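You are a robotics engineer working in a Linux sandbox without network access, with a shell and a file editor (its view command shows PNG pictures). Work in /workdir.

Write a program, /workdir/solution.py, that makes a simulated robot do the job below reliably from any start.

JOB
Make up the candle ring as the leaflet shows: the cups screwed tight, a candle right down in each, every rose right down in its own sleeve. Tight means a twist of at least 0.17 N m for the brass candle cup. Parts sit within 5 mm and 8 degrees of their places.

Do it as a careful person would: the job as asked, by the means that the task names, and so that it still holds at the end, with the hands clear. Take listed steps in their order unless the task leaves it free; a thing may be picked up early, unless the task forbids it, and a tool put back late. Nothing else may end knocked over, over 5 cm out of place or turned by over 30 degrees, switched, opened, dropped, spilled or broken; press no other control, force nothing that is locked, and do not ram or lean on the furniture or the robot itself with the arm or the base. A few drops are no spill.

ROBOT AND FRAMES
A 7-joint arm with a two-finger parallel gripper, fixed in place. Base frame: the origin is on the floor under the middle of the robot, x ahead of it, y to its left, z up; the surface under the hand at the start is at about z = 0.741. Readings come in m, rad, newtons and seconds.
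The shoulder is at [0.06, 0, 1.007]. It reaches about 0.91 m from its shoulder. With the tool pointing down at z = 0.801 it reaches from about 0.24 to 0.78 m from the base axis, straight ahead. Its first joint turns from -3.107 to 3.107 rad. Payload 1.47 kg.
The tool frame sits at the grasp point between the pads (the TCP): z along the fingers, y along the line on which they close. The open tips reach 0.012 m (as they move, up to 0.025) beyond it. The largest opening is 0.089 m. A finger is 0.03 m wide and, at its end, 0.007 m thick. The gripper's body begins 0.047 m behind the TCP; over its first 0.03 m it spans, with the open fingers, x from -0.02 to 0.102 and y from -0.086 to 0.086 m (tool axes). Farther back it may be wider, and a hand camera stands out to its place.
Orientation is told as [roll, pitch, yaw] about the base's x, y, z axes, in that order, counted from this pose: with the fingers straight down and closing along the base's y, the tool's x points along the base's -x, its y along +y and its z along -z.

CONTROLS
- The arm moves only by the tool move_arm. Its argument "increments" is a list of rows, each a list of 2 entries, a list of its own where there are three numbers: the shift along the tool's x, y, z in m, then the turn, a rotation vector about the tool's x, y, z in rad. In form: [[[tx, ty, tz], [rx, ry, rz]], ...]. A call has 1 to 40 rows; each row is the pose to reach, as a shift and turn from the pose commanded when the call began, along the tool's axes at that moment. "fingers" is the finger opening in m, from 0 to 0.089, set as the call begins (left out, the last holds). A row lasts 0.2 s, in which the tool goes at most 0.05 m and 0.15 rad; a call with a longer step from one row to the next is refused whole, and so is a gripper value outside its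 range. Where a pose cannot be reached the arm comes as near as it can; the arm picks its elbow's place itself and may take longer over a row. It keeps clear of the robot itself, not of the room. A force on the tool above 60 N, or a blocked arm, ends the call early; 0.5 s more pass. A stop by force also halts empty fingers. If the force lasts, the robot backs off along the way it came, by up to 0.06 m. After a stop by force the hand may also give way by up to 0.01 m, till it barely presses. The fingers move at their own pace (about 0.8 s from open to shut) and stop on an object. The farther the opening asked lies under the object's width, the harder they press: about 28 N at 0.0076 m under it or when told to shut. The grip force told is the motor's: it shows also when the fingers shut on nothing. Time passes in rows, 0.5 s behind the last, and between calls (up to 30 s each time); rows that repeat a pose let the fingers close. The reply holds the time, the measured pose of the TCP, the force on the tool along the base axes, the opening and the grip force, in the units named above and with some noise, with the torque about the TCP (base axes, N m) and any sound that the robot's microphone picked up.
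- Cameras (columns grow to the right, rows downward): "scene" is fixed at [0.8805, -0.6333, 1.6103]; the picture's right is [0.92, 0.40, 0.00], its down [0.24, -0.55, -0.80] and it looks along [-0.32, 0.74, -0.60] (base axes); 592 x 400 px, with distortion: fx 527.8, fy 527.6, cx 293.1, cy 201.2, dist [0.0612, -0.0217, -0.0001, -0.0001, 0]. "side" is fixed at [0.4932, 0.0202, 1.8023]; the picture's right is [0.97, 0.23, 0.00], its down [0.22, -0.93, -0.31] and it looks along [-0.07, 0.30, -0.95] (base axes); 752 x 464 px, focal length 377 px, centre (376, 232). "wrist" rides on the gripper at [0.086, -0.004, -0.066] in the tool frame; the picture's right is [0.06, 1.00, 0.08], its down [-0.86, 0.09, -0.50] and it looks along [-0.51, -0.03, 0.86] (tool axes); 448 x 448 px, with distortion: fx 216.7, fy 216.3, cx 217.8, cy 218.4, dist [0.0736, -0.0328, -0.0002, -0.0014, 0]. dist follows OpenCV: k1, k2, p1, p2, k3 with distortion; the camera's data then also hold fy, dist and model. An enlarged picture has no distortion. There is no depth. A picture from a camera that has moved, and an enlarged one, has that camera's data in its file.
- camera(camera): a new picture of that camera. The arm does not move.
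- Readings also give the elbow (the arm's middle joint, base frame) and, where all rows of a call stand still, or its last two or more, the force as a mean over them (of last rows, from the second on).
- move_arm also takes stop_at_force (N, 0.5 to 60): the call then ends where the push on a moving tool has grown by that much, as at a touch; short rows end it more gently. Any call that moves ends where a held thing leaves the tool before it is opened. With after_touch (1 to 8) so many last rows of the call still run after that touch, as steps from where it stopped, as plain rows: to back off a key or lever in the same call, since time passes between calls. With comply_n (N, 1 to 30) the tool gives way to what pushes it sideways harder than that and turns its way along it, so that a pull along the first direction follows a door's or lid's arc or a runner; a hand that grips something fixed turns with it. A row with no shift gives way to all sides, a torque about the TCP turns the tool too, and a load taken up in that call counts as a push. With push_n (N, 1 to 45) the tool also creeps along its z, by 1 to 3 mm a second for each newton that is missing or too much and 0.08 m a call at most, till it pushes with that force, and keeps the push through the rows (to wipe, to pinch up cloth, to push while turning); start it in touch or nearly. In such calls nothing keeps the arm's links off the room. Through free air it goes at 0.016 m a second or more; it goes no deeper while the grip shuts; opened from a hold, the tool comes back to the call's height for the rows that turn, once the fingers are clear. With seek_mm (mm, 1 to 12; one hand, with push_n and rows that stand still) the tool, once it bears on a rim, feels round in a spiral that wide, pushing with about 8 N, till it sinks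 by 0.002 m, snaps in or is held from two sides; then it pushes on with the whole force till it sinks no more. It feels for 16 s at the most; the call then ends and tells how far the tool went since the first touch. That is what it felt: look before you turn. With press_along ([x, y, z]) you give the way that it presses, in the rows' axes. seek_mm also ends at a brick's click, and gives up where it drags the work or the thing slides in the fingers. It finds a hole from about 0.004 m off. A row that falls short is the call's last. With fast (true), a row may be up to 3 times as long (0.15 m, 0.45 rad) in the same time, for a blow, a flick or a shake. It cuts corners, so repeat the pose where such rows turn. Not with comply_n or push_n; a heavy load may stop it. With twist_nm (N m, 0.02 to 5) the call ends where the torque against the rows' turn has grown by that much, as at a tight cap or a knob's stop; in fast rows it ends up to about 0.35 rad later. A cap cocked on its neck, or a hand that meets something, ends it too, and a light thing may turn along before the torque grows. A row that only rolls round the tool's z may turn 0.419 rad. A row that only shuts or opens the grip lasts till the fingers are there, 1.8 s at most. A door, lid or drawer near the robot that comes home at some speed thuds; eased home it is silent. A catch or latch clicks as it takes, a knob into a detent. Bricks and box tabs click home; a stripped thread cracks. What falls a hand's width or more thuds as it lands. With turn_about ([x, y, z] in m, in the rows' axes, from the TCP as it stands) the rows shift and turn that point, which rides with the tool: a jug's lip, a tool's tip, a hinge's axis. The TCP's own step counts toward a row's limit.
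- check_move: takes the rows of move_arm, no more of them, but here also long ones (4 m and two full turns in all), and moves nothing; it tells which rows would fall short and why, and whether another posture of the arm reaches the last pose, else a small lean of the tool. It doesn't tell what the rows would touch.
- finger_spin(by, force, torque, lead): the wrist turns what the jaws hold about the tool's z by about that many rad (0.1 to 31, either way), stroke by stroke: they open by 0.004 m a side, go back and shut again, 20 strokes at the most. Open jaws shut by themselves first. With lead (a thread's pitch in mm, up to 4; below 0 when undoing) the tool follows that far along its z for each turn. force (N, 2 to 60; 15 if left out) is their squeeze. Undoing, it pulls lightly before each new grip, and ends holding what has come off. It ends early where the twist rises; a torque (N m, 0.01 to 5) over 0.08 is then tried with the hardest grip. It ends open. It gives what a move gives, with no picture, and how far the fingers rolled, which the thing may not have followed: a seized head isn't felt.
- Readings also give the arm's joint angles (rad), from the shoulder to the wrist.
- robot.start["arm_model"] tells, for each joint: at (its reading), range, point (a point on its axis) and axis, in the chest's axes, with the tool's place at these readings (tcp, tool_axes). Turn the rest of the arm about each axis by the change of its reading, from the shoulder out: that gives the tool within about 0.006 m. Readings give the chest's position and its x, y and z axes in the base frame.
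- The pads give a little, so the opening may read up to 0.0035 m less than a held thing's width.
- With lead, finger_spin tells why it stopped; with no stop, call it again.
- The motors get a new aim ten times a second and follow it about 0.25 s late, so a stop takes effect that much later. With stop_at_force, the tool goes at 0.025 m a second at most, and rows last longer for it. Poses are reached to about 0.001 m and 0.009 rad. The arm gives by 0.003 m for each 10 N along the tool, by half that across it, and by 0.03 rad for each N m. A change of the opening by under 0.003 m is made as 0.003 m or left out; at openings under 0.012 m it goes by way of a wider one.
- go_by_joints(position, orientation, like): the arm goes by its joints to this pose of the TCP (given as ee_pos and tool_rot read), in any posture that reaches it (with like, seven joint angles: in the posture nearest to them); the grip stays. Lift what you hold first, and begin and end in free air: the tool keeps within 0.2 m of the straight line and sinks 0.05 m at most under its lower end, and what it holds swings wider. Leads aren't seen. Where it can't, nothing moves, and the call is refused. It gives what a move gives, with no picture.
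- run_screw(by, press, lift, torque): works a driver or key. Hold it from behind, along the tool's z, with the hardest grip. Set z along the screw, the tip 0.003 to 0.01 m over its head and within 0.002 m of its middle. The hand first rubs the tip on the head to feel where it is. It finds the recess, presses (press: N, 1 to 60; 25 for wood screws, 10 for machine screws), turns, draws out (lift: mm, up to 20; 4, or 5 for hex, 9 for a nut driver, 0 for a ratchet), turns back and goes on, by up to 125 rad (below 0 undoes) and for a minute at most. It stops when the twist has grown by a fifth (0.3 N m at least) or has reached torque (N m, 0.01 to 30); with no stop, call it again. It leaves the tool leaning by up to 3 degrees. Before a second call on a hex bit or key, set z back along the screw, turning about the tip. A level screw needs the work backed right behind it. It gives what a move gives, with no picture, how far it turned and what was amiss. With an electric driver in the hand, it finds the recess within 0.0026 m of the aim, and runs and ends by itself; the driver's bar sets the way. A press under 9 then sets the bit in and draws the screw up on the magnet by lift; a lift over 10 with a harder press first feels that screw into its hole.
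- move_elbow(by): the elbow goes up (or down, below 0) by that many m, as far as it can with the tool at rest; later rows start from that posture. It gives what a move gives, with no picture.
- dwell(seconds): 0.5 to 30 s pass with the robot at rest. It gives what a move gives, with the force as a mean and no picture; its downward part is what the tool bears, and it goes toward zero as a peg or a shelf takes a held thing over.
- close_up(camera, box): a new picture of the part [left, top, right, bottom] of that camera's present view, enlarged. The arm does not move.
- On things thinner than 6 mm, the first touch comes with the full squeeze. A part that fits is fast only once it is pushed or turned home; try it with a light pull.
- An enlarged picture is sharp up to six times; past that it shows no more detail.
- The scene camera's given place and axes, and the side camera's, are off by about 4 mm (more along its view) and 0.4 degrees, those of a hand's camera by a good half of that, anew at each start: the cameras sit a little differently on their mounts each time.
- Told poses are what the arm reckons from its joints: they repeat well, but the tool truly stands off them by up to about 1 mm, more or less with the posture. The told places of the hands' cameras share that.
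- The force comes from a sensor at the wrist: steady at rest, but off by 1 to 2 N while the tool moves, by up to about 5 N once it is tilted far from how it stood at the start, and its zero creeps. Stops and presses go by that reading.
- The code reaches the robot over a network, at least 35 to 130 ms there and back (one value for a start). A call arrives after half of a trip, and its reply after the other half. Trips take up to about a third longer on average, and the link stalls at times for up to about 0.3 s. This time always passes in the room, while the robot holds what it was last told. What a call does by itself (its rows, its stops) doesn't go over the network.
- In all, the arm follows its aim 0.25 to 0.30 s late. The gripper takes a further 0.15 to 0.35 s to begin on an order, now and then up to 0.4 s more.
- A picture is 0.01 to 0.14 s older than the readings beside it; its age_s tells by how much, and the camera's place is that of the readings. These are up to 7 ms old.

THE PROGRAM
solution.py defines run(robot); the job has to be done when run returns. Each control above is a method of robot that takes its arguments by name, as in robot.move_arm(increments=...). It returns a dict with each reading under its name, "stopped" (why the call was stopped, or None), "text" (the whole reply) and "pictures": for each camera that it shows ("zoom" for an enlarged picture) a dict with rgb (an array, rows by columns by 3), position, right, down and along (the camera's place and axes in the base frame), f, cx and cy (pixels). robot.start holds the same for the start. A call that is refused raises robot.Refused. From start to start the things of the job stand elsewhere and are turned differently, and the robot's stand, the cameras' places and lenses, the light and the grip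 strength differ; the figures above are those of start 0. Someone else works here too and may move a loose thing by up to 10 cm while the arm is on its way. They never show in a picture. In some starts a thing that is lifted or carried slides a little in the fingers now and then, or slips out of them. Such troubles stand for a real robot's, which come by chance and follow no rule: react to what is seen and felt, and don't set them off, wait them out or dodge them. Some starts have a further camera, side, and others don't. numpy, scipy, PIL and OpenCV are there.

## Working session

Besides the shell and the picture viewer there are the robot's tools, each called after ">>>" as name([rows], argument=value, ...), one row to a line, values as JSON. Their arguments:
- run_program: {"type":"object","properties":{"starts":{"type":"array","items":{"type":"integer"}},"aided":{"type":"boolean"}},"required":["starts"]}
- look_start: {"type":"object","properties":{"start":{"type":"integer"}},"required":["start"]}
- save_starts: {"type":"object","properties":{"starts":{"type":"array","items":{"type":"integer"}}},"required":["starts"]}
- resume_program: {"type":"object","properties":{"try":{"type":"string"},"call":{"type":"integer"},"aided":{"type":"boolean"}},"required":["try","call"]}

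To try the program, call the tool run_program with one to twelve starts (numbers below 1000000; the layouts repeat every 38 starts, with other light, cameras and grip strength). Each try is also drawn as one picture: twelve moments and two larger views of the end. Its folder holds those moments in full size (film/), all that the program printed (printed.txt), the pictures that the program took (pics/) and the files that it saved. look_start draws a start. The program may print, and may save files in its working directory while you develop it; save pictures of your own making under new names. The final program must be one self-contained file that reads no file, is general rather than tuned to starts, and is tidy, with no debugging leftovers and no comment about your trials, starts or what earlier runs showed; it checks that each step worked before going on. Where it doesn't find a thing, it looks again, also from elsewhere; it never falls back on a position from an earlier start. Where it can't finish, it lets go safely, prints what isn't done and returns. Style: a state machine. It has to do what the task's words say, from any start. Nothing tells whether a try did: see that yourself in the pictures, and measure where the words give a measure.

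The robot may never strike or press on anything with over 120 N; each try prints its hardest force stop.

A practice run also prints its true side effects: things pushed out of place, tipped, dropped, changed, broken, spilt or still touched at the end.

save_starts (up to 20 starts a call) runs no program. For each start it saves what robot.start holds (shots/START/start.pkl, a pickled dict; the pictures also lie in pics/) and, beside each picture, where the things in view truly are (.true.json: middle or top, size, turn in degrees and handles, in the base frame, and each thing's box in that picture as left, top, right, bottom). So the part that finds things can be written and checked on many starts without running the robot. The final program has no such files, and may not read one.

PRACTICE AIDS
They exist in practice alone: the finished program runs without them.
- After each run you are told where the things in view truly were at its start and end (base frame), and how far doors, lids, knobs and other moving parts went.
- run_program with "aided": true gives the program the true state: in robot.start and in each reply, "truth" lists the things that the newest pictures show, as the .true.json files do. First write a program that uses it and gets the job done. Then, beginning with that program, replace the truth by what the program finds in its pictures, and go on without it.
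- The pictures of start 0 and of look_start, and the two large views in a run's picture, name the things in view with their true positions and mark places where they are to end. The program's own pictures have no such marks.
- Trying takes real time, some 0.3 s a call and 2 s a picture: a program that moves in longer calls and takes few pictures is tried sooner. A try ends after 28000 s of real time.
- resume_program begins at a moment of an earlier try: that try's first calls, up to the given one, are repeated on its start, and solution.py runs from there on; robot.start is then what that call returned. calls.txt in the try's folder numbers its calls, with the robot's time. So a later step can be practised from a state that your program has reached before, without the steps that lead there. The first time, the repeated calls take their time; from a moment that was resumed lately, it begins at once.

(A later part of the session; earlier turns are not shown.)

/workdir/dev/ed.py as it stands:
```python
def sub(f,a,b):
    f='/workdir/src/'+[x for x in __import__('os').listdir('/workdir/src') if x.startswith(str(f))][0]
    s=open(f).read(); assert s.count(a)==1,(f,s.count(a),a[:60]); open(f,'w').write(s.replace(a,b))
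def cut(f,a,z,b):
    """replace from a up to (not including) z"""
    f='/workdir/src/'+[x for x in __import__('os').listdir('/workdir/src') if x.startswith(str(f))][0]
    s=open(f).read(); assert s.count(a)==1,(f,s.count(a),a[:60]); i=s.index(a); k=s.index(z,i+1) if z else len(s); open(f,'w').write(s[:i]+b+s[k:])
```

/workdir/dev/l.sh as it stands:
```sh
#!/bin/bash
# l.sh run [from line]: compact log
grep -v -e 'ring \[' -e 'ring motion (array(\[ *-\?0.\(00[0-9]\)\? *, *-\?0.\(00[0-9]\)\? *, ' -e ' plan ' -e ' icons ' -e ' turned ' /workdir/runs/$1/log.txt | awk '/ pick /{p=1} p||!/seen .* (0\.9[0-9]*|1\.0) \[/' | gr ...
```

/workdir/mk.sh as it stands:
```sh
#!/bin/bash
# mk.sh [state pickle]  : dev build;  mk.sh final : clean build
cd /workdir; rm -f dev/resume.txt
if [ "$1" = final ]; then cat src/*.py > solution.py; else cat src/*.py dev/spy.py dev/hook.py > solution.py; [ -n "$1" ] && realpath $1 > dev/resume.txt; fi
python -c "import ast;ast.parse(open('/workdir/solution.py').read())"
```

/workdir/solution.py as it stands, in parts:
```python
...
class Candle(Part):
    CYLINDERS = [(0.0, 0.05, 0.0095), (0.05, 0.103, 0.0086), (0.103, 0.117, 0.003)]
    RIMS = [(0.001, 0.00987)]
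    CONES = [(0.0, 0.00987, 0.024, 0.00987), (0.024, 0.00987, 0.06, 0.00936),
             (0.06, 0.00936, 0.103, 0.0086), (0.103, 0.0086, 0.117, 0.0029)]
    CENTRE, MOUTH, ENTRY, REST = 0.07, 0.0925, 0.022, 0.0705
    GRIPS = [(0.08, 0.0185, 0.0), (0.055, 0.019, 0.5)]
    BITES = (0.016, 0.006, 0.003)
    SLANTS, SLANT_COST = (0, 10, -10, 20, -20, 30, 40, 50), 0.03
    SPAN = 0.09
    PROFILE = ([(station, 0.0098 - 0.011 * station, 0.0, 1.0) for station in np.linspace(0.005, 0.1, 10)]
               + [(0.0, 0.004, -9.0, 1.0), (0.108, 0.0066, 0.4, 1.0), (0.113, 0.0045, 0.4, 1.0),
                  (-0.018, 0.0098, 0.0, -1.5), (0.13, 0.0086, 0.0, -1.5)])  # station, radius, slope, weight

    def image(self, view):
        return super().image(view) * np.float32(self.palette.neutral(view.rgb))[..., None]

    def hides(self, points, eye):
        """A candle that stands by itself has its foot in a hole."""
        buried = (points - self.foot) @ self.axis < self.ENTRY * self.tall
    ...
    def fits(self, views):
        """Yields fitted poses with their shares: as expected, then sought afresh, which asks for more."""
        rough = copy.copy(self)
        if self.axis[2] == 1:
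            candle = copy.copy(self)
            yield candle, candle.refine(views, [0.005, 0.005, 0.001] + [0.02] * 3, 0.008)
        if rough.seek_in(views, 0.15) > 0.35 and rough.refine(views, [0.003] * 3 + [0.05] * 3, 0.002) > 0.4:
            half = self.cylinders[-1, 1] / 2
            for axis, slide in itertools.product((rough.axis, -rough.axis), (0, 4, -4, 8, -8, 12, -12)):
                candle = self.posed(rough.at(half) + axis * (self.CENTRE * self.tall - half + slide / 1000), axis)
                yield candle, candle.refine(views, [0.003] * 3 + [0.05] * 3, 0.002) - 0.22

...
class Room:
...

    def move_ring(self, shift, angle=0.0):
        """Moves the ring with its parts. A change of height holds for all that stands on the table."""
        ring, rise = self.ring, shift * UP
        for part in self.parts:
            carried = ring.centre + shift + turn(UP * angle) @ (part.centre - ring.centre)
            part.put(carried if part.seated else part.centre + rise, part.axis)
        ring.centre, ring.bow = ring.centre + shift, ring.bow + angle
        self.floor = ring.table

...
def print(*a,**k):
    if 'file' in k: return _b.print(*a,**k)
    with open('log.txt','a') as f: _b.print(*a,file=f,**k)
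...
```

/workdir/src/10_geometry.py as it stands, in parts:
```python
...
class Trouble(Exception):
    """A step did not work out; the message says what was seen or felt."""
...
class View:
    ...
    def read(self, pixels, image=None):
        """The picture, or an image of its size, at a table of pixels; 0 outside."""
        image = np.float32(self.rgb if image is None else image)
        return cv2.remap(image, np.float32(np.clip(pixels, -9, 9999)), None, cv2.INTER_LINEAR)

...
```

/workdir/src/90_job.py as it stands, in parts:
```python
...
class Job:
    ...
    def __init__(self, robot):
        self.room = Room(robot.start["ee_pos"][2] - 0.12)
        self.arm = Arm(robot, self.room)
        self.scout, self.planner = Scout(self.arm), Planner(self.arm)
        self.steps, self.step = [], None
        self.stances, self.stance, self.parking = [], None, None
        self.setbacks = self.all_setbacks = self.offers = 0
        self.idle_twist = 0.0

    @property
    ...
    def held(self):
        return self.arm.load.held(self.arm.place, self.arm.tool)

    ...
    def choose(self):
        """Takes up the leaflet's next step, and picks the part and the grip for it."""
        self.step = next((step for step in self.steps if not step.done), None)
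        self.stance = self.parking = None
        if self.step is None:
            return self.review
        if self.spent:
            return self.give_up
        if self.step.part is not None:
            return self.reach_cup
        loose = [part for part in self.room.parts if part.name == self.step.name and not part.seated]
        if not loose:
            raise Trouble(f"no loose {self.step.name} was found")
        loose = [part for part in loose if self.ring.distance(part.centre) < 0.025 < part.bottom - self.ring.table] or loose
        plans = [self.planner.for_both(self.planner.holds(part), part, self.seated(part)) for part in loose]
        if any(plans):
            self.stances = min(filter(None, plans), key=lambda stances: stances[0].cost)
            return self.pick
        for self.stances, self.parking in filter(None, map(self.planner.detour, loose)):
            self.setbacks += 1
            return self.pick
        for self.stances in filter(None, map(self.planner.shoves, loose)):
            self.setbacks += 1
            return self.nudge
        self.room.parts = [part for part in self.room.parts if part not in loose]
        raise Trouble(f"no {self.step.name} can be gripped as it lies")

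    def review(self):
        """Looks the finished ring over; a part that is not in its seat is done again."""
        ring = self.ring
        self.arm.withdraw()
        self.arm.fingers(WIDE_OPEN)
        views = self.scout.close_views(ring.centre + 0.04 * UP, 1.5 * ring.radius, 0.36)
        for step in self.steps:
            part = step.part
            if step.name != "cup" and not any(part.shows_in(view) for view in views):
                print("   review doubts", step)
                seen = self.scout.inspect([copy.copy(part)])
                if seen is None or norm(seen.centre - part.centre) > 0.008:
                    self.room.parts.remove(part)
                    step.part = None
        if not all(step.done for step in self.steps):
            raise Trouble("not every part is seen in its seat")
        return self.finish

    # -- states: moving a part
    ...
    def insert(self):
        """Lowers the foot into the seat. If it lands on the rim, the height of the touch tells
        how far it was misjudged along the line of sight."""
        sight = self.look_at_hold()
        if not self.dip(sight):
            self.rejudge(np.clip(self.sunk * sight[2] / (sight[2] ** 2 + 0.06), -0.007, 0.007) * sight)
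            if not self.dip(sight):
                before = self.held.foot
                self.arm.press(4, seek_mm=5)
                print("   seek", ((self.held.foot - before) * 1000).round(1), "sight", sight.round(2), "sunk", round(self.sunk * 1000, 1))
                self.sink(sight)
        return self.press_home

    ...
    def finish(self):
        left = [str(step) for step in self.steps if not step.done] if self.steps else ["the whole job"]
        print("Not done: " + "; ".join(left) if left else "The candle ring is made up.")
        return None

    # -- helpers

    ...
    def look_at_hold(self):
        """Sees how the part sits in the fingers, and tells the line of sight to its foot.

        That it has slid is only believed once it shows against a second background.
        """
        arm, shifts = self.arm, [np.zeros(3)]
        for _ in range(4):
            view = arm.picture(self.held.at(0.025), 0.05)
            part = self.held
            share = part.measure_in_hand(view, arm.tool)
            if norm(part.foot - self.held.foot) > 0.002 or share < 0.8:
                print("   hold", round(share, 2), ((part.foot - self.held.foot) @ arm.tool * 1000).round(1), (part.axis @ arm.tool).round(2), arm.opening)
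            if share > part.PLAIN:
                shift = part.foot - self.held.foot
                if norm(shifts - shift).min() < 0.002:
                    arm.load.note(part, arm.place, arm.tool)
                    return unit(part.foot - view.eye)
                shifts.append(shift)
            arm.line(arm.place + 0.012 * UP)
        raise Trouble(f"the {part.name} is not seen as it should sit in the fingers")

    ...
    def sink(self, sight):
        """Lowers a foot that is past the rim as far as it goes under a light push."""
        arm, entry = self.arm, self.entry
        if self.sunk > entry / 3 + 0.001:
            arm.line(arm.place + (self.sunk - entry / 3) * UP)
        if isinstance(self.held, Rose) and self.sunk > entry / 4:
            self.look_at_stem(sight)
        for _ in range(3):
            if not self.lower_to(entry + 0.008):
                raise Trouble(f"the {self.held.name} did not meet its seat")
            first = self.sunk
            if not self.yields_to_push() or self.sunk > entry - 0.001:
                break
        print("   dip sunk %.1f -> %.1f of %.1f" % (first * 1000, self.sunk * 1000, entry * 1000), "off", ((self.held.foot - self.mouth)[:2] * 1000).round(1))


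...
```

```bash
cd /workdir && dev/l.sh 030_start16
```

```text
[566 pick 0s] candle at 60 slant 0 cost 0.58
 hold 0.28 [0. 0. 0.] [-0. -0. -1.] 0.0207
 hold 0.62 [0. 0. 0.] [-0. -0. -1.] 0.0207
 hold 1.0 [-1.8 0.3 -1. ] [-0. -0. -1.] 0.0207
 dip sunk 22.7 -> 22.7 of 24.0 off [0.5 0.2]
drop candle table [ 0.4702 -0.2032 0.8301]
drop candle middle [0.4576 0.0963 0.8973]
[623 survey 57s] candle at 60
 seen 675 candle 0.53 [0.4779 0.1605 0.8604] [0.09 0.92 0.38]
[675 pick 154s] candle at 180 slant 0 cost 0.44
 dip sunk 22.9 -> 23.0 of 24.0 off [0.6 0. ]
[706 pick 198s] candle at 300 slant 70 cost 1.83
[714 lay_down 211s] candle at 300
[721 survey 221s] candle at 300
 seen 773 candle 0.65 [0.5445 0.3242 0.8186] [ 0.72 -0.69 -0.01]
[773 pick 317s] candle at 300 slant 50 cost 3.50
 hold 1.0 [2.3 0.2 0.6] [-0.76 -0. -0.64] 0.0204
 hold 1.0 [2.1 0.4 0.5] [-0.76 -0. -0.64] 0.0204
 hold 0.73 [0. 0. 0.] [-0.76 -0. -0.64] 0.0204
 dip sunk 18.7 -> 23.5 of 24.0 off [-0.2 -0.8]
[799 review 353s] None
 NOT SHOWN 808 candle
 NOT SHOWN 808 candle
 NOT SHOWN 808 candle
 review doubts candle at 60
 seen 814 candle 0.27 [ 0.4108 -0.0085 0.9626] [0.01 0.01 1. ]
Traceback (most recent call last):
 File "solution.py", line 2410, in __call__
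 try: return s.f()
 ~~~^^
 File "solution.py", line 2028, in review
 self.room.parts.remove(part)
 ~~~~~~~~~~~~~~~~~~~~~~^^^^^^
ValueError: list.remove(x): x not in list

review: list.remove(x): x not in list
[814 survey 366s] None
[857 review 412s] None
 NOT SHOWN 865 candle
 NOT SHOWN 865 candle
 NOT SHOWN 865 candle
 review doubts candle at 60
 seen 871 candle 0.27 [ 0.4127 -0.0099 0.9623] [0. 0. 1.]
Traceback (most recent call last):
 File "solution.py", line 2410, in __call__
 try: return s.f()
 ~~~^^
 File "solution.py", line 2028, in review
 self.room.parts.remove(part)
 ~~~~~~~~~~~~~~~~~~~~~~^^^^^^
ValueError: list.remove(x): x not in list

review: list.remove(x): x not in list
[871 survey 433s] None
[914 review 480s] None
 NOT SHOWN 921 candle
 NOT SHOWN 921 candle
 NOT SHOWN 921 candle
 review doubts candle at 60
 seen 927 candle 0.3 [ 0.4144 -0.0035 0.9638] [-0.01 -0. 1. ]
Traceback (most recent call last):
 File "solution.py", line 2410, in __call__
 try: return s.f()
 ~~~^^
 File "solution.py", line 2028, in review
 self.room.parts.remove(part)
 ~~~~~~~~~~~~~~~~~~~~~~^^^^^^
ValueError: list.remove(x): x not in list

review: list.remove(x): x not in list
[927 survey 499s] None
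[970 review 545s] None
 NOT SHOWN 976 candle
 NOT SHOWN 976 candle
 NOT SHOWN 976 candle
 review doubts candle at 60
 seen 982 candle 0.3 [ 0.4137 -0.0037 0.9626] [-0.01 0. 1. ]
Traceback (most recent call last):
 File "solution.py", line 2410, in __call__
 try: return s.f()
 ~~~^^
 File "solution.py", line 2028, in review
 self.room.parts.remove(part)
 ~~~~~~~~~~~~~~~~~~~~~~^^^^^^
ValueError: list.remove(x): x not in list

review: list.remove(x): x not in list
[982 survey 564s] None
[1025 review 609s] None
 NOT SHOWN 1032 candle
 NOT SHOWN 1032 candle
 NOT SHOWN 1032 candle
 review doubts candle at 60
 seen 1038 candle 0.24 [ 0.4089 -0.0084 0.9644] [0.01 0.01 1. ]
Traceback (most recent call last):
 File "solution.py", line 2410, in __call__
 try: return s.f()
 ~~~^^
 File "solution.py", line 2028, in review
 self.room.parts.remove(part)
 ~~~~~~~~~~~~~~~~~~~~~~^^^^^^
ValueError: list.remove(x): x not in list

review: list.remove(x): x not in list
[1038 survey 629s] None
[1081 review 677s] None
 NOT SHOWN 1087 candle
 NOT SHOWN 1087 candle
 NOT SHOWN 1087 candle
 review doubts candle at 60
 seen 1093 candle 0.27 [ 0.4112 -0.0075 0.9625] [-0.01 -0. 1. ]
Traceback (most recent call last):
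 File "solution.py", line 2410, in __call__
 try: return s.f()
 ~~~^^
 File "solution.py", line 2028, in review
 self.room.parts.remove(part)
 ~~~~~~~~~~~~~~~~~~~~~~^^^^^^
ValueError: list.remove(x): x not in list

review: list.remove(x): x not in list
[1093 survey 697s] None
[1138 review 746s] None
 NOT SHOWN 1146 candle
 NOT SHOWN 1146 candle
 NOT SHOWN 1146 candle
 review doubts candle at 60
 seen 1152 candle 0.27 [ 0.4129 -0.0099 0.9626] [-0. 0.01 1. ]
Traceback (most recent call last):
 File "solution.py", line 2410, in __call__
 try: return s.f()
 ~~~^^
 File "solution.py", line 2028, in review
 self.room.parts.remove(part)
 ~~~~~~~~~~~~~~~~~~~~~~^^^^^^
ValueError: list.remove(x): x not in list

review: list.remove(x): x not in list
[1152 survey 770s] None
[1195 review 821s] None
 NOT SHOWN 1201 candle
 NOT SHOWN 1201 candle
 NOT SHOWN 1201 candle
 review doubts candle at 60
 seen 1207 candle 0.3 [ 0.4141 -0.0037 0.9621] [-0.01 0. 1. ]
Traceback (most recent call last):
 File "solution.py", line 2410, in __call__
 try: return s.f()
 ~~~^^
 File "solution.py", line 2028, in review
 self.room.parts.remove(part)
 ~~~~~~~~~~~~~~~~~~~~~~^^^^^^
ValueError: list.remove(x): x not in list

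review: list.remove(x): x not in list
[1207 give_up 843s] None
[1208 finish 847s] None
The candle ring is made up.
```

```bash
cd /workdir && python - <<'E'
import sys,re; sys.path.insert(0,'dev')
from ed import *
sub('60','''    def move_ring(self''','''    def forget(self, *parts):
        self.parts = [part for part in self.parts if part not in parts]

    def move_ring(self''')
f='src/90_job.py'; s=open(f).read()
s=s.replace('self.room.parts.remove(','self.room.forget(')
s=s.replace('self.room.parts = [part for part in self.room.parts if part not in loose]','self.room.forget(*loose)')
open(f,'w').write(s)
sub('90','''        self.idle_twist = 0.0
''','''        self.idle_twist, self.reviewed = 0.0, False
''')
sub('90','''            raise Trouble("not every part is seen in its seat")
''','''            raise Trouble("not every part is seen in its seat")
        self.reviewed = True
''')
cut('90','''        left = [str(step)''','''        return None

    # -- helpers''','''        left = [str(step) for step in self.steps if not step.done] + ["the last check" if self.steps else "the whole job"]
        print("The candle ring is made up." if self.reviewed else "Not done: " + "; ".join(left))
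''')
sub('90','                before = self.held.foot\n','                before = self.held.foot  #D\n')
sub('90','            first = self.sunk\n','            first = self.sunk  #D\n')
sub('90','> 0.002 or share < 0.8:\n','> 0.002 or share < 0.8:  #D\n')
sub('50','''0.002) - 0.22''','''0.002) - self.CHANCE''')
sub('50','''    SPAN = 0.09
''','''    SPAN = 0.09
    CHANCE = 0.22  # the share of an outline that a free search gains from stray edges
''')
import glob
for f in glob.glob('src/*.py'):
    s=open(f).read(); open(f,'w').write(re.sub(r'(?m)^( *print\("   .*\))$',r'\1  #D',s))
E
sed -i "s|then cat src/\*.py > solution.py|then cat src/*.py \| grep -v '#D\$' > solution.py|" mk.sh; ./mk.sh final; grep -n "print" solution.py; grep -n -B2 -A1 '#D' src/65*; cat src/10_geometry.py | head -40; cat src/20_arm.py
```

```text
1955:            print(f"{state.__name__}: {trouble}")
2211:        print("The candle ring is made up." if self.reviewed else "Not done: " + "; ".join(left))
60-        places = np.column_stack([0.342 * np.sin(Ring.SLEEVES), 0.296 * np.cos(Ring.SLEEVES)])
61-        inks = np.array([self.inks(view, place, 0.07) for place in places])
62:        print("   plan", *np.int32(inks * 100))  #D
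63-        if np.bincount(inks.argmax(1)).tolist() != [2, 2, 2] or inks.max(1).min() < 0.03:
--
68-        """The parts' names in the order of their icons. A cup is like a large yellow rose."""
69-        inks = np.array([self.inks(view, place, 0.16) for view, place in zip(views, self.ICONS)])
70:        print("   icons", *np.int32(inks * 100))  #D
71-        looks = {f"{colour} rose": row for colour, row in zip(COLOURS, np.eye(3))}
"""Makes up the candle ring as its leaflet shows: cups, roses, candles.

The job is a state machine (class Job). The ring, the parts, the leaflet and whatever
else stands about are found with the hand camera, heights are checked by touch, and
every step is checked by force and by sight before the next one begins.
Lengths are in metres and angles in radians.
"""
import copy
import itertools
from collections import namedtuple

import cv2
import numpy as np
from scipy import ndimage
from scipy.optimize import least_squares
from scipy.spatial import Delaunay, QhullError, cKDTree
from scipy.spatial.transform import Rotation

DEG = np.pi / 180
UP = np.array([0.0, 0.0, 1.0])
TOOL_DOWN = np.diag([-1.0, 1.0, -1.0])
WIDE_OPEN = 0.089
HOVER = 0.06
COLOURS = ("yellow", "pink", "purple")
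LEVERS = np.array([0.5, 0.5, 0.3, 0.4, 0.2, 0.2, 0.08])  # hand travel per radian of each joint


class Trouble(Exception):
    """A step did not work out; the message says what was seen or felt."""


class Refusal(Trouble):
    """The robot turned a call down, and nothing moved."""


SENSELESS = (ValueError, IndexError, QhullError, cv2.error)  # raised where pictures show too little to reckon with


# ---------------------------------------------------------------- geometry



# ---------------------------------------------------------------- the arm

def finger_reach(opening):
    """How far the finger tips stand out beyond the TCP; the fingers swing on links."""
    return np.sqrt(0.055 ** 2 - (opening / 2 - 0.009) ** 2) - 0.030


def hand_balls(opening, lens):
    """The hand as rows of x, y, z and radius in the tool frame."""
    tip, half = finger_reach(opening), opening / 2
    back = tip - np.arange(6) * 0.008
    balls = []
    for side in (-1, 1):
        faces = side * (half + np.array([0.0, 0.008]))
        balls += itertools.product(np.linspace(-0.016, 0.016, 5), faces, back, [0.0])
        balls += itertools.product((-0.008, 0.008), [side * (half + 0.0145)], back[1:], [0.0])
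        balls += [(0.0, side * (half + 0.011 + 0.03 * k), tip - 0.047 - 0.027 * k, 0.012)
                  for k in np.linspace(0, 1, 4)]
    for z, radius in ((-0.068, 0.029), (-0.095, 0.033), (-0.125, 0.038)):
        balls += [(0.003, y, z, radius) for y in (-0.03, -0.01, 0.01, 0.03)]
    balls += [(-0.043, 0.0, -0.1, 0.028), (0.06, 0.0, -0.105, 0.016)]
    balls += [(*(lens + [0.005, 0.0, -0.016]), 0.023)]
    balls += [(0.0, 0.0, z, 0.048) for z in (-0.16, -0.195, -0.23, -0.265)]
    return np.array(balls)


def hand_blocks(opening):
    """The corners of convex blocks that cover what the hand camera sees of the hand."""
    tip, half = finger_reach(opening) + 0.003, opening / 2
    blocks = [list(itertools.product((-0.02, 0.031), (-0.06, 0.06), (-0.044, -0.07)))]
    for side in (-1, 1):
        inner, outer = side * (half - 0.002), side * (half + 0.017)
        blocks.append(list(itertools.product((-0.018, 0.018), (inner, outer), (tip, tip - 0.055))))
        corners = ((inner, tip - 0.04), (outer, tip - 0.04), (side * (half + 0.058), tip - 0.068),
                   (side * (half + 0.05), -0.08), (side * 0.012, -0.08))
        blocks.append([(x, y, z) for x in (-0.017, 0.017) for y, z in corners])
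    return [np.array(block) for block in blocks]


class Chain:
    """The arm's kinematics, for many postures at once."""

    def __init__(self, start):
        model, chest = start["arm_model"], np.array(start["chest position"])
        self.zero = np.array(model["at"])
        self.low, self.high = np.array(model["range"]).T + [[0.1], [-0.1]]
        self.low[3] = 0.55
        self.points = np.array(model["point"]) + chest
        self.axes = unit(model["axis"])
        self.tcp = np.array(model["tcp"]) + chest
        self.tool = Rotation.from_matrix(np.array(model["tool_axes"]).T).as_matrix()
        self.shoulder = self.points[0]
        self.roll_sense = np.sign(self.axes[6] @ self.tool[:, 2])

    def forward(self, joints):
        """The TCP, the tool's axes, and a point and direction of each joint's axis."""
        joints = np.atleast_2d(joints)
        frame, shift = np.tile(np.eye(3), (len(joints), 1, 1)), np.zeros((len(joints), 3))
        points, axes = [], []
        for angle, zero, point, axis in zip(joints.T, self.zero, self.points, self.axes):
            points.append(frame @ point + shift)
            axes.append(frame @ axis)
            frame = frame @ turn(np.outer(angle - zero, axis))
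            shift = points[-1] - frame @ point
        return frame @ self.tcp + shift, frame @ self.tool, np.stack(points, 1), np.stack(axes, 1)

    def solve(self, places, tools, seed=None):
        """Elbow-up postures for these poses, and which of the poses they reach."""
        places, tools = np.atleast_2d(places), np.reshape(tools, (-1, 3, 3))
        joints = np.tile([0.0, 0.0, 0.0, 1.8, 0.0, 1.3, 0.0], (len(places), 1))
        if seed is None:
            joints[:, 0] = bearing(places - self.shoulder)
            joints[:, 6] = wrap(joints[:, 0] - bearing(tools[:, :, 1]) - np.pi / 2)
        else:
            joints[:] = seed
        for count in range(30):
            place, tool, points, axes = self.forward(joints)
            miss = np.hstack([places - place, 0.3 * turn_vector(tools @ tool.swapaxes(1, 2))])
            effect = np.concatenate([np.cross(axes, place[:, None] - points), 0.3 * axes], 2)
            jacobian = effect.swapaxes(1, 2)
            ease = -joints * [0, 0, 0.5, 0, 0.15, 0, 0] * (count < 22)
            rest = miss[..., None] - jacobian @ ease[..., None]
            step = ease + (effect @ np.linalg.solve(jacobian @ effect + 1e-4 * np.eye(6), rest))[..., 0]
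            step /= np.maximum(1.0, np.abs(step).max(1, keepdims=True) / 0.4)
            joints = np.clip(joints + step, self.low - 0.2, self.high + 0.2)
        inside = np.all((joints > self.low) & (joints < self.high), 1)
        return joints, inside & (norm(miss) < 0.001)


class Arm:
    """Moves, grips and takes pictures; keeps the latest readings."""

    def __init__(self, robot, room):
        self.robot, self.room = robot, room
        self.chain, self.camera = Chain(robot.start), robot.start["pictures"]["wrist"]
        self.load, self.last_held = None, np.array(robot.start["ee_pos"])
        self.fix = np.zeros(6)
        self.mounts = []
        self.note(robot.start)
        self.picture()

    def note(self, reply):
        self.place = np.array(reply["ee_pos"])
        self.tool = Rotation.from_euler("xyz", reply["tool_rot"]).as_matrix() @ TOOL_DOWN
        self.joints = np.array(reply["joint angles"])
        self.opening = reply["grip_width"]
        self.force = np.array(reply.get("mean force", reply["ft_force"]))
        self.torque = np.array(reply["torque"])

    def call(self, control, **arguments):
        """Runs a control and tells why it stopped early, if it did."""
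        try:
            reply = getattr(self.robot, control)(**arguments)
        except self.robot.Refused as refusal:
            raise Refusal(f"{control} was refused: {refusal}") from refusal
        self.note(reply)
        if self.load is not None:
            self.last_held = self.place
            if self.opening < 0.5 * self.load.width:
                part, self.load = self.load.part, None
                raise Trouble(f"the {part.name} slipped out of the fingers")
        return reply["stopped"]

    # -- pictures

    @property
    def lens(self):
        """The hand camera's place and axes in the tool frame."""
        places, axes = zip(*self.mounts)
        axes = Rotation.from_matrix(np.mean(axes, 0)).as_matrix()
        return np.mean(places, 0) + axes @ self.fix[:3], axes @ turn(self.fix[3:])

    def picture(self, target=None, radius=None):
        """A picture of the hand camera: all it sees, or enlarged to a ball about a target."""
        lens, size = self.camera, len(self.camera["rgb"])
        middle, half = np.full(2, size / 2), size / 2
        if target is not None:
            place, axes = self.lens
            local = ((target - self.place) @ self.tool - place) @ axes
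            flat = local[:2] / max(local[2], 0.02)
            bulge = lens["dist"][0] * (flat @ flat) if "dist" in lens else 0.0
            half = np.clip(lens["f"] * radius * norm(local) / max(local[2], 0.02) ** 2, size / 12, half)
            middle = np.array([lens["cx"], lens["cy"]]) + lens["f"] * flat * (1 + bulge)
            middle = np.clip(middle, half, size - half)
        box = np.round(np.concatenate([middle - half, middle + half])).astype(int).tolist()
        view = View(self.robot.close_up(camera="wrist", box=box)["pictures"]["zoom"], self.fix)
        self.mounts.append(((view.told_eye - self.place) @ self.tool, self.tool.T @ view.told_axes))
        self.tool = view.axes @ self.lens[1].T
        for block in hand_blocks(self.opening):
            view.mask(self.place + block @ self.tool.T)
        return view

    # -- straight moves

    def line(self, place, tool=None, step=0.03, **options):
        """Goes straight to a pose, by this step for each row."""
        shift = (place - self.place) @ self.tool
        twist = np.zeros(3) if tool is None else turn_vector(self.tool.T @ tool)
        count = int(np.clip(np.ceil(max(norm(shift) / step, norm(twist) / 0.12)), 1, 40))
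        rows = [[(shift * k).tolist(), (twist * k).tolist()] for k in np.arange(1, count + 1) / count]
        return self.call("move_arm", increments=rows, **options)

    def feel(self, place, tool=None, force=4.0, step=0.005):
        """Goes slowly to a pose and tells whether a touch ended the move."""
        return bool(self.line(place, tool, step, stop_at_force=force))

    def settle(self, place):
        """Takes up the last millimetre sideways, over which the joints stick and jump."""
        for _ in range(4):
            if norm((place - self.place)[:2]) > 0.0005:
                self.line(self.place + (place - self.place) * [0.7, 0.7, 0.0])

    def withdraw(self):
        """Rises until the hand and what it holds are clear of everything."""
        for _ in range(4):
            if self.leeway(self.joints)[0] < 0.025:
                self.feel(self.place + 0.03 * UP, force=8, step=0.01)

    def stay(self, rows=1, **options):
        return self.call("move_arm", increments=[[[0, 0, 0], [0, 0, 0]]] * rows, **options)

    def fingers(self, opening):
        opening = float(np.clip(opening, 0.0, WIDE_OPEN))
        if abs(opening - self.opening) > 0.002:
            self.stay(fingers=opening)

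    def press(self, force, rows=6, **options):
        """Presses straight down."""
        return self.stay(rows, push_n=force, press_along=(-UP @ self.tool).tolist(), **options)

    def roll(self, angle, step=0.14, **options):
        """Turns clockwise about the fingers' axis, and stands still for a moment."""
        count = int(np.clip(np.ceil(abs(angle) / step), 1, 38))
        angles = np.sign(angle) * np.minimum(np.r_[1:count + 1, count, count] * step, abs(angle))
        return self.call("move_arm", increments=[[[0, 0, 0], [0, 0, a]] for a in angles.tolist()], **options)

    def twist(self, count):
        """The mean of so many readings of the torque about the upright."""
        return np.mean([(self.stay(2), self.torque[2])[1] for _ in range(count)])

    def free_roll(self, sense, opening, ignore):
        """How far the hand can roll one way or the other before something is in its way."""
        sense *= self.chain.roll_sense
        postures = self.joints + np.outer(sense * np.arange(53) * 0.1, np.eye(7)[6])
        gaps = self.gaps(postures, opening, ignore)[0]
        free = (gaps > min(0.006, gaps[0] - 0.001)) & (sense * postures[:, 6] < 2.8)
        return 0.1 * np.sum(np.cumprod(free[1:]))

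    # -- planned moves

    def balls(self, joints, opening):
        """The hand and the arm in these postures: middles, and their radii."""
        place, tool, points, _ = self.chain.forward(joints)
        hand = hand_balls(opening, self.lens[0])
        share = np.linspace(0, 1, 6)[:, None]
        forearm = points[:, 3:4] * share + points[:, 5:6] * (1 - share)
        middles = np.concatenate([place[:, None] + hand[:, :3] @ tool.swapaxes(1, 2), forearm], 1)
        return middles, np.concatenate([hand[:, 3], np.full(6, 0.055)])

    def gaps(self, joints, opening, ignore=()):
        """How near the arm comes to things, and to the floor, in each posture."""
        middles, radii = self.balls(joints, opening)
        return ((self.room.distance(middles, ignore) - radii).min(1),
                (middles[..., 2] - radii).min(1) - self.room.floor)

    def leeway(self, joints):
        """The least gap between the room and the arm, with what it holds, in each posture."""
        gaps = list(self.gaps(joints, self.opening))
        if self.load is not None:
            place, tool = self.chain.forward(joints)[:2]
            points = place[:, None] + self.load.hull() @ tool.swapaxes(1, 2)
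            gaps += [self.room.distance(points).min(1), points[..., 2].min(1) - self.room.floor]
        return np.min(gaps, 0)

    def raised(self, joints, level):
        """A like posture with the TCP at least at this level, drawn in or out if need be."""
        place, tool = (value[0] for value in self.chain.forward(joints)[:2])
        if place[2] > level - 0.01:
            return joints
        outward = heading(bearing(place - self.chain.shoulder))
        places = at_height(place, level) + np.outer([0, -0.02, -0.05, 0.05, -0.1, 0.1, -0.2], outward)
        postures, reached = self.chain.solve(places, np.tile(tool, (len(places), 1, 1)), joints)
        reached &= self.leeway(postures) > 0.005
        return postures[np.argmax(reached)] if reached.any() else joints

    def route(self, goal):
        """The lowest way by the joints to a posture that keeps off everything known."""
        ends = np.array([self.joints, goal])
        places, end_gaps = self.chain.forward(ends)[0], self.leeway(ends)
        best, best_lack = None, np.inf
        for rise in (0.0, 0.03, 0.06, 0.1, 0.14, 0.19, 0.25, 0.32):
            level = places[:, 2].min() + rise
            stops = [self.joints, self.raised(self.joints, level), self.raised(goal, level), goal]
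            path = np.vstack([np.linspace(a, b, 2 + int(np.abs((b - a) * LEVERS).sum() / 0.015))
                              for a, b in zip(stops, stops[1:])])
            away = np.abs((path[:, None] - ends) * LEVERS).sum(2)
            wanted = np.minimum(0.022, (end_gaps - 0.003 + 0.06 * away).min(1))
            lack = (wanted - self.leeway(path)).max()
            if lack < best_lack - 0.001:
                best, best_lack = stops, lack
            if lack <= 0:
                break
        if best_lack > 0.012 or end_gaps[1] < 0:
            return None
        return [stop for a, b in zip(best, best[1:]) if b is not a for stop in self.legs(a, b)]

    def legs(self, start, end):
        """Stops that cut a swing of the joints into legs straight enough for the robot to keep to."""
        places = self.chain.forward(np.linspace(start, end, 11))[0]
        bulge = norm(places - np.linspace(places[0], places[-1], 11)).max()
        return [*np.linspace(start, end, 2 + int(np.sqrt(bulge / 0.04)))[1:-1], end]

    def travel(self, place, tool):
        """Goes through free air to a pose, and tells whether there was a way."""
        (goal,), (reached,) = self.chain.solve(place, tool)
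        stops = self.route(goal) if reached else None
        for stop in stops or ():
            spot, axes = (place, tool) if stop is goal else (v[0] for v in self.chain.forward(stop)[:2])
            angles = Rotation.from_matrix(axes @ TOOL_DOWN).as_euler("xyz")
            try:
                stopped = self.call("go_by_joints", position=spot.tolist(),
                                    orientation=angles.tolist(), like=stop.tolist())
            except Refusal:
                return False
            if stopped or norm(self.place - spot) > 0.01:
                raise Trouble("the arm was held up on its way")
        return stops is not None

    def effort(self, postures):
        return np.abs((postures - self.joints) * LEVERS).sum(-1)

    def go_to_best(self, places, tools, costs=0.0, gap=0.025):
        """Goes to the handiest of several poses and tells which one that is, or None."""
        postures, reached = self.chain.solve(places, tools)
        costs = costs + self.effort(postures)
        usable = np.flatnonzero(reached & (self.leeway(postures) > gap))
        for index in sorted(usable, key=lambda k: costs[k])[:4]:
            if self.travel(places[index], tools[index]):
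                return index
        return None

    def aim(self, eyes, tools, costs=0.0):
        """Brings the hand camera to the handiest of several places."""
        return self.go_to_best(np.array(eyes) - np.array(tools) @ self.lens[0], tools, costs)
```

```bash
cd /workdir && grep -ho "heard: .*" runs/02[5-9]*/replies.txt | sort | uniq -c; rm -rf runs/030*/st runs/029*/st runs/02[0-5]*/w; ./mk.sh; df -h . | tail -1
```

```text
      2 heard: thud
/dev/vda        252G   23G   59G  28% /
```

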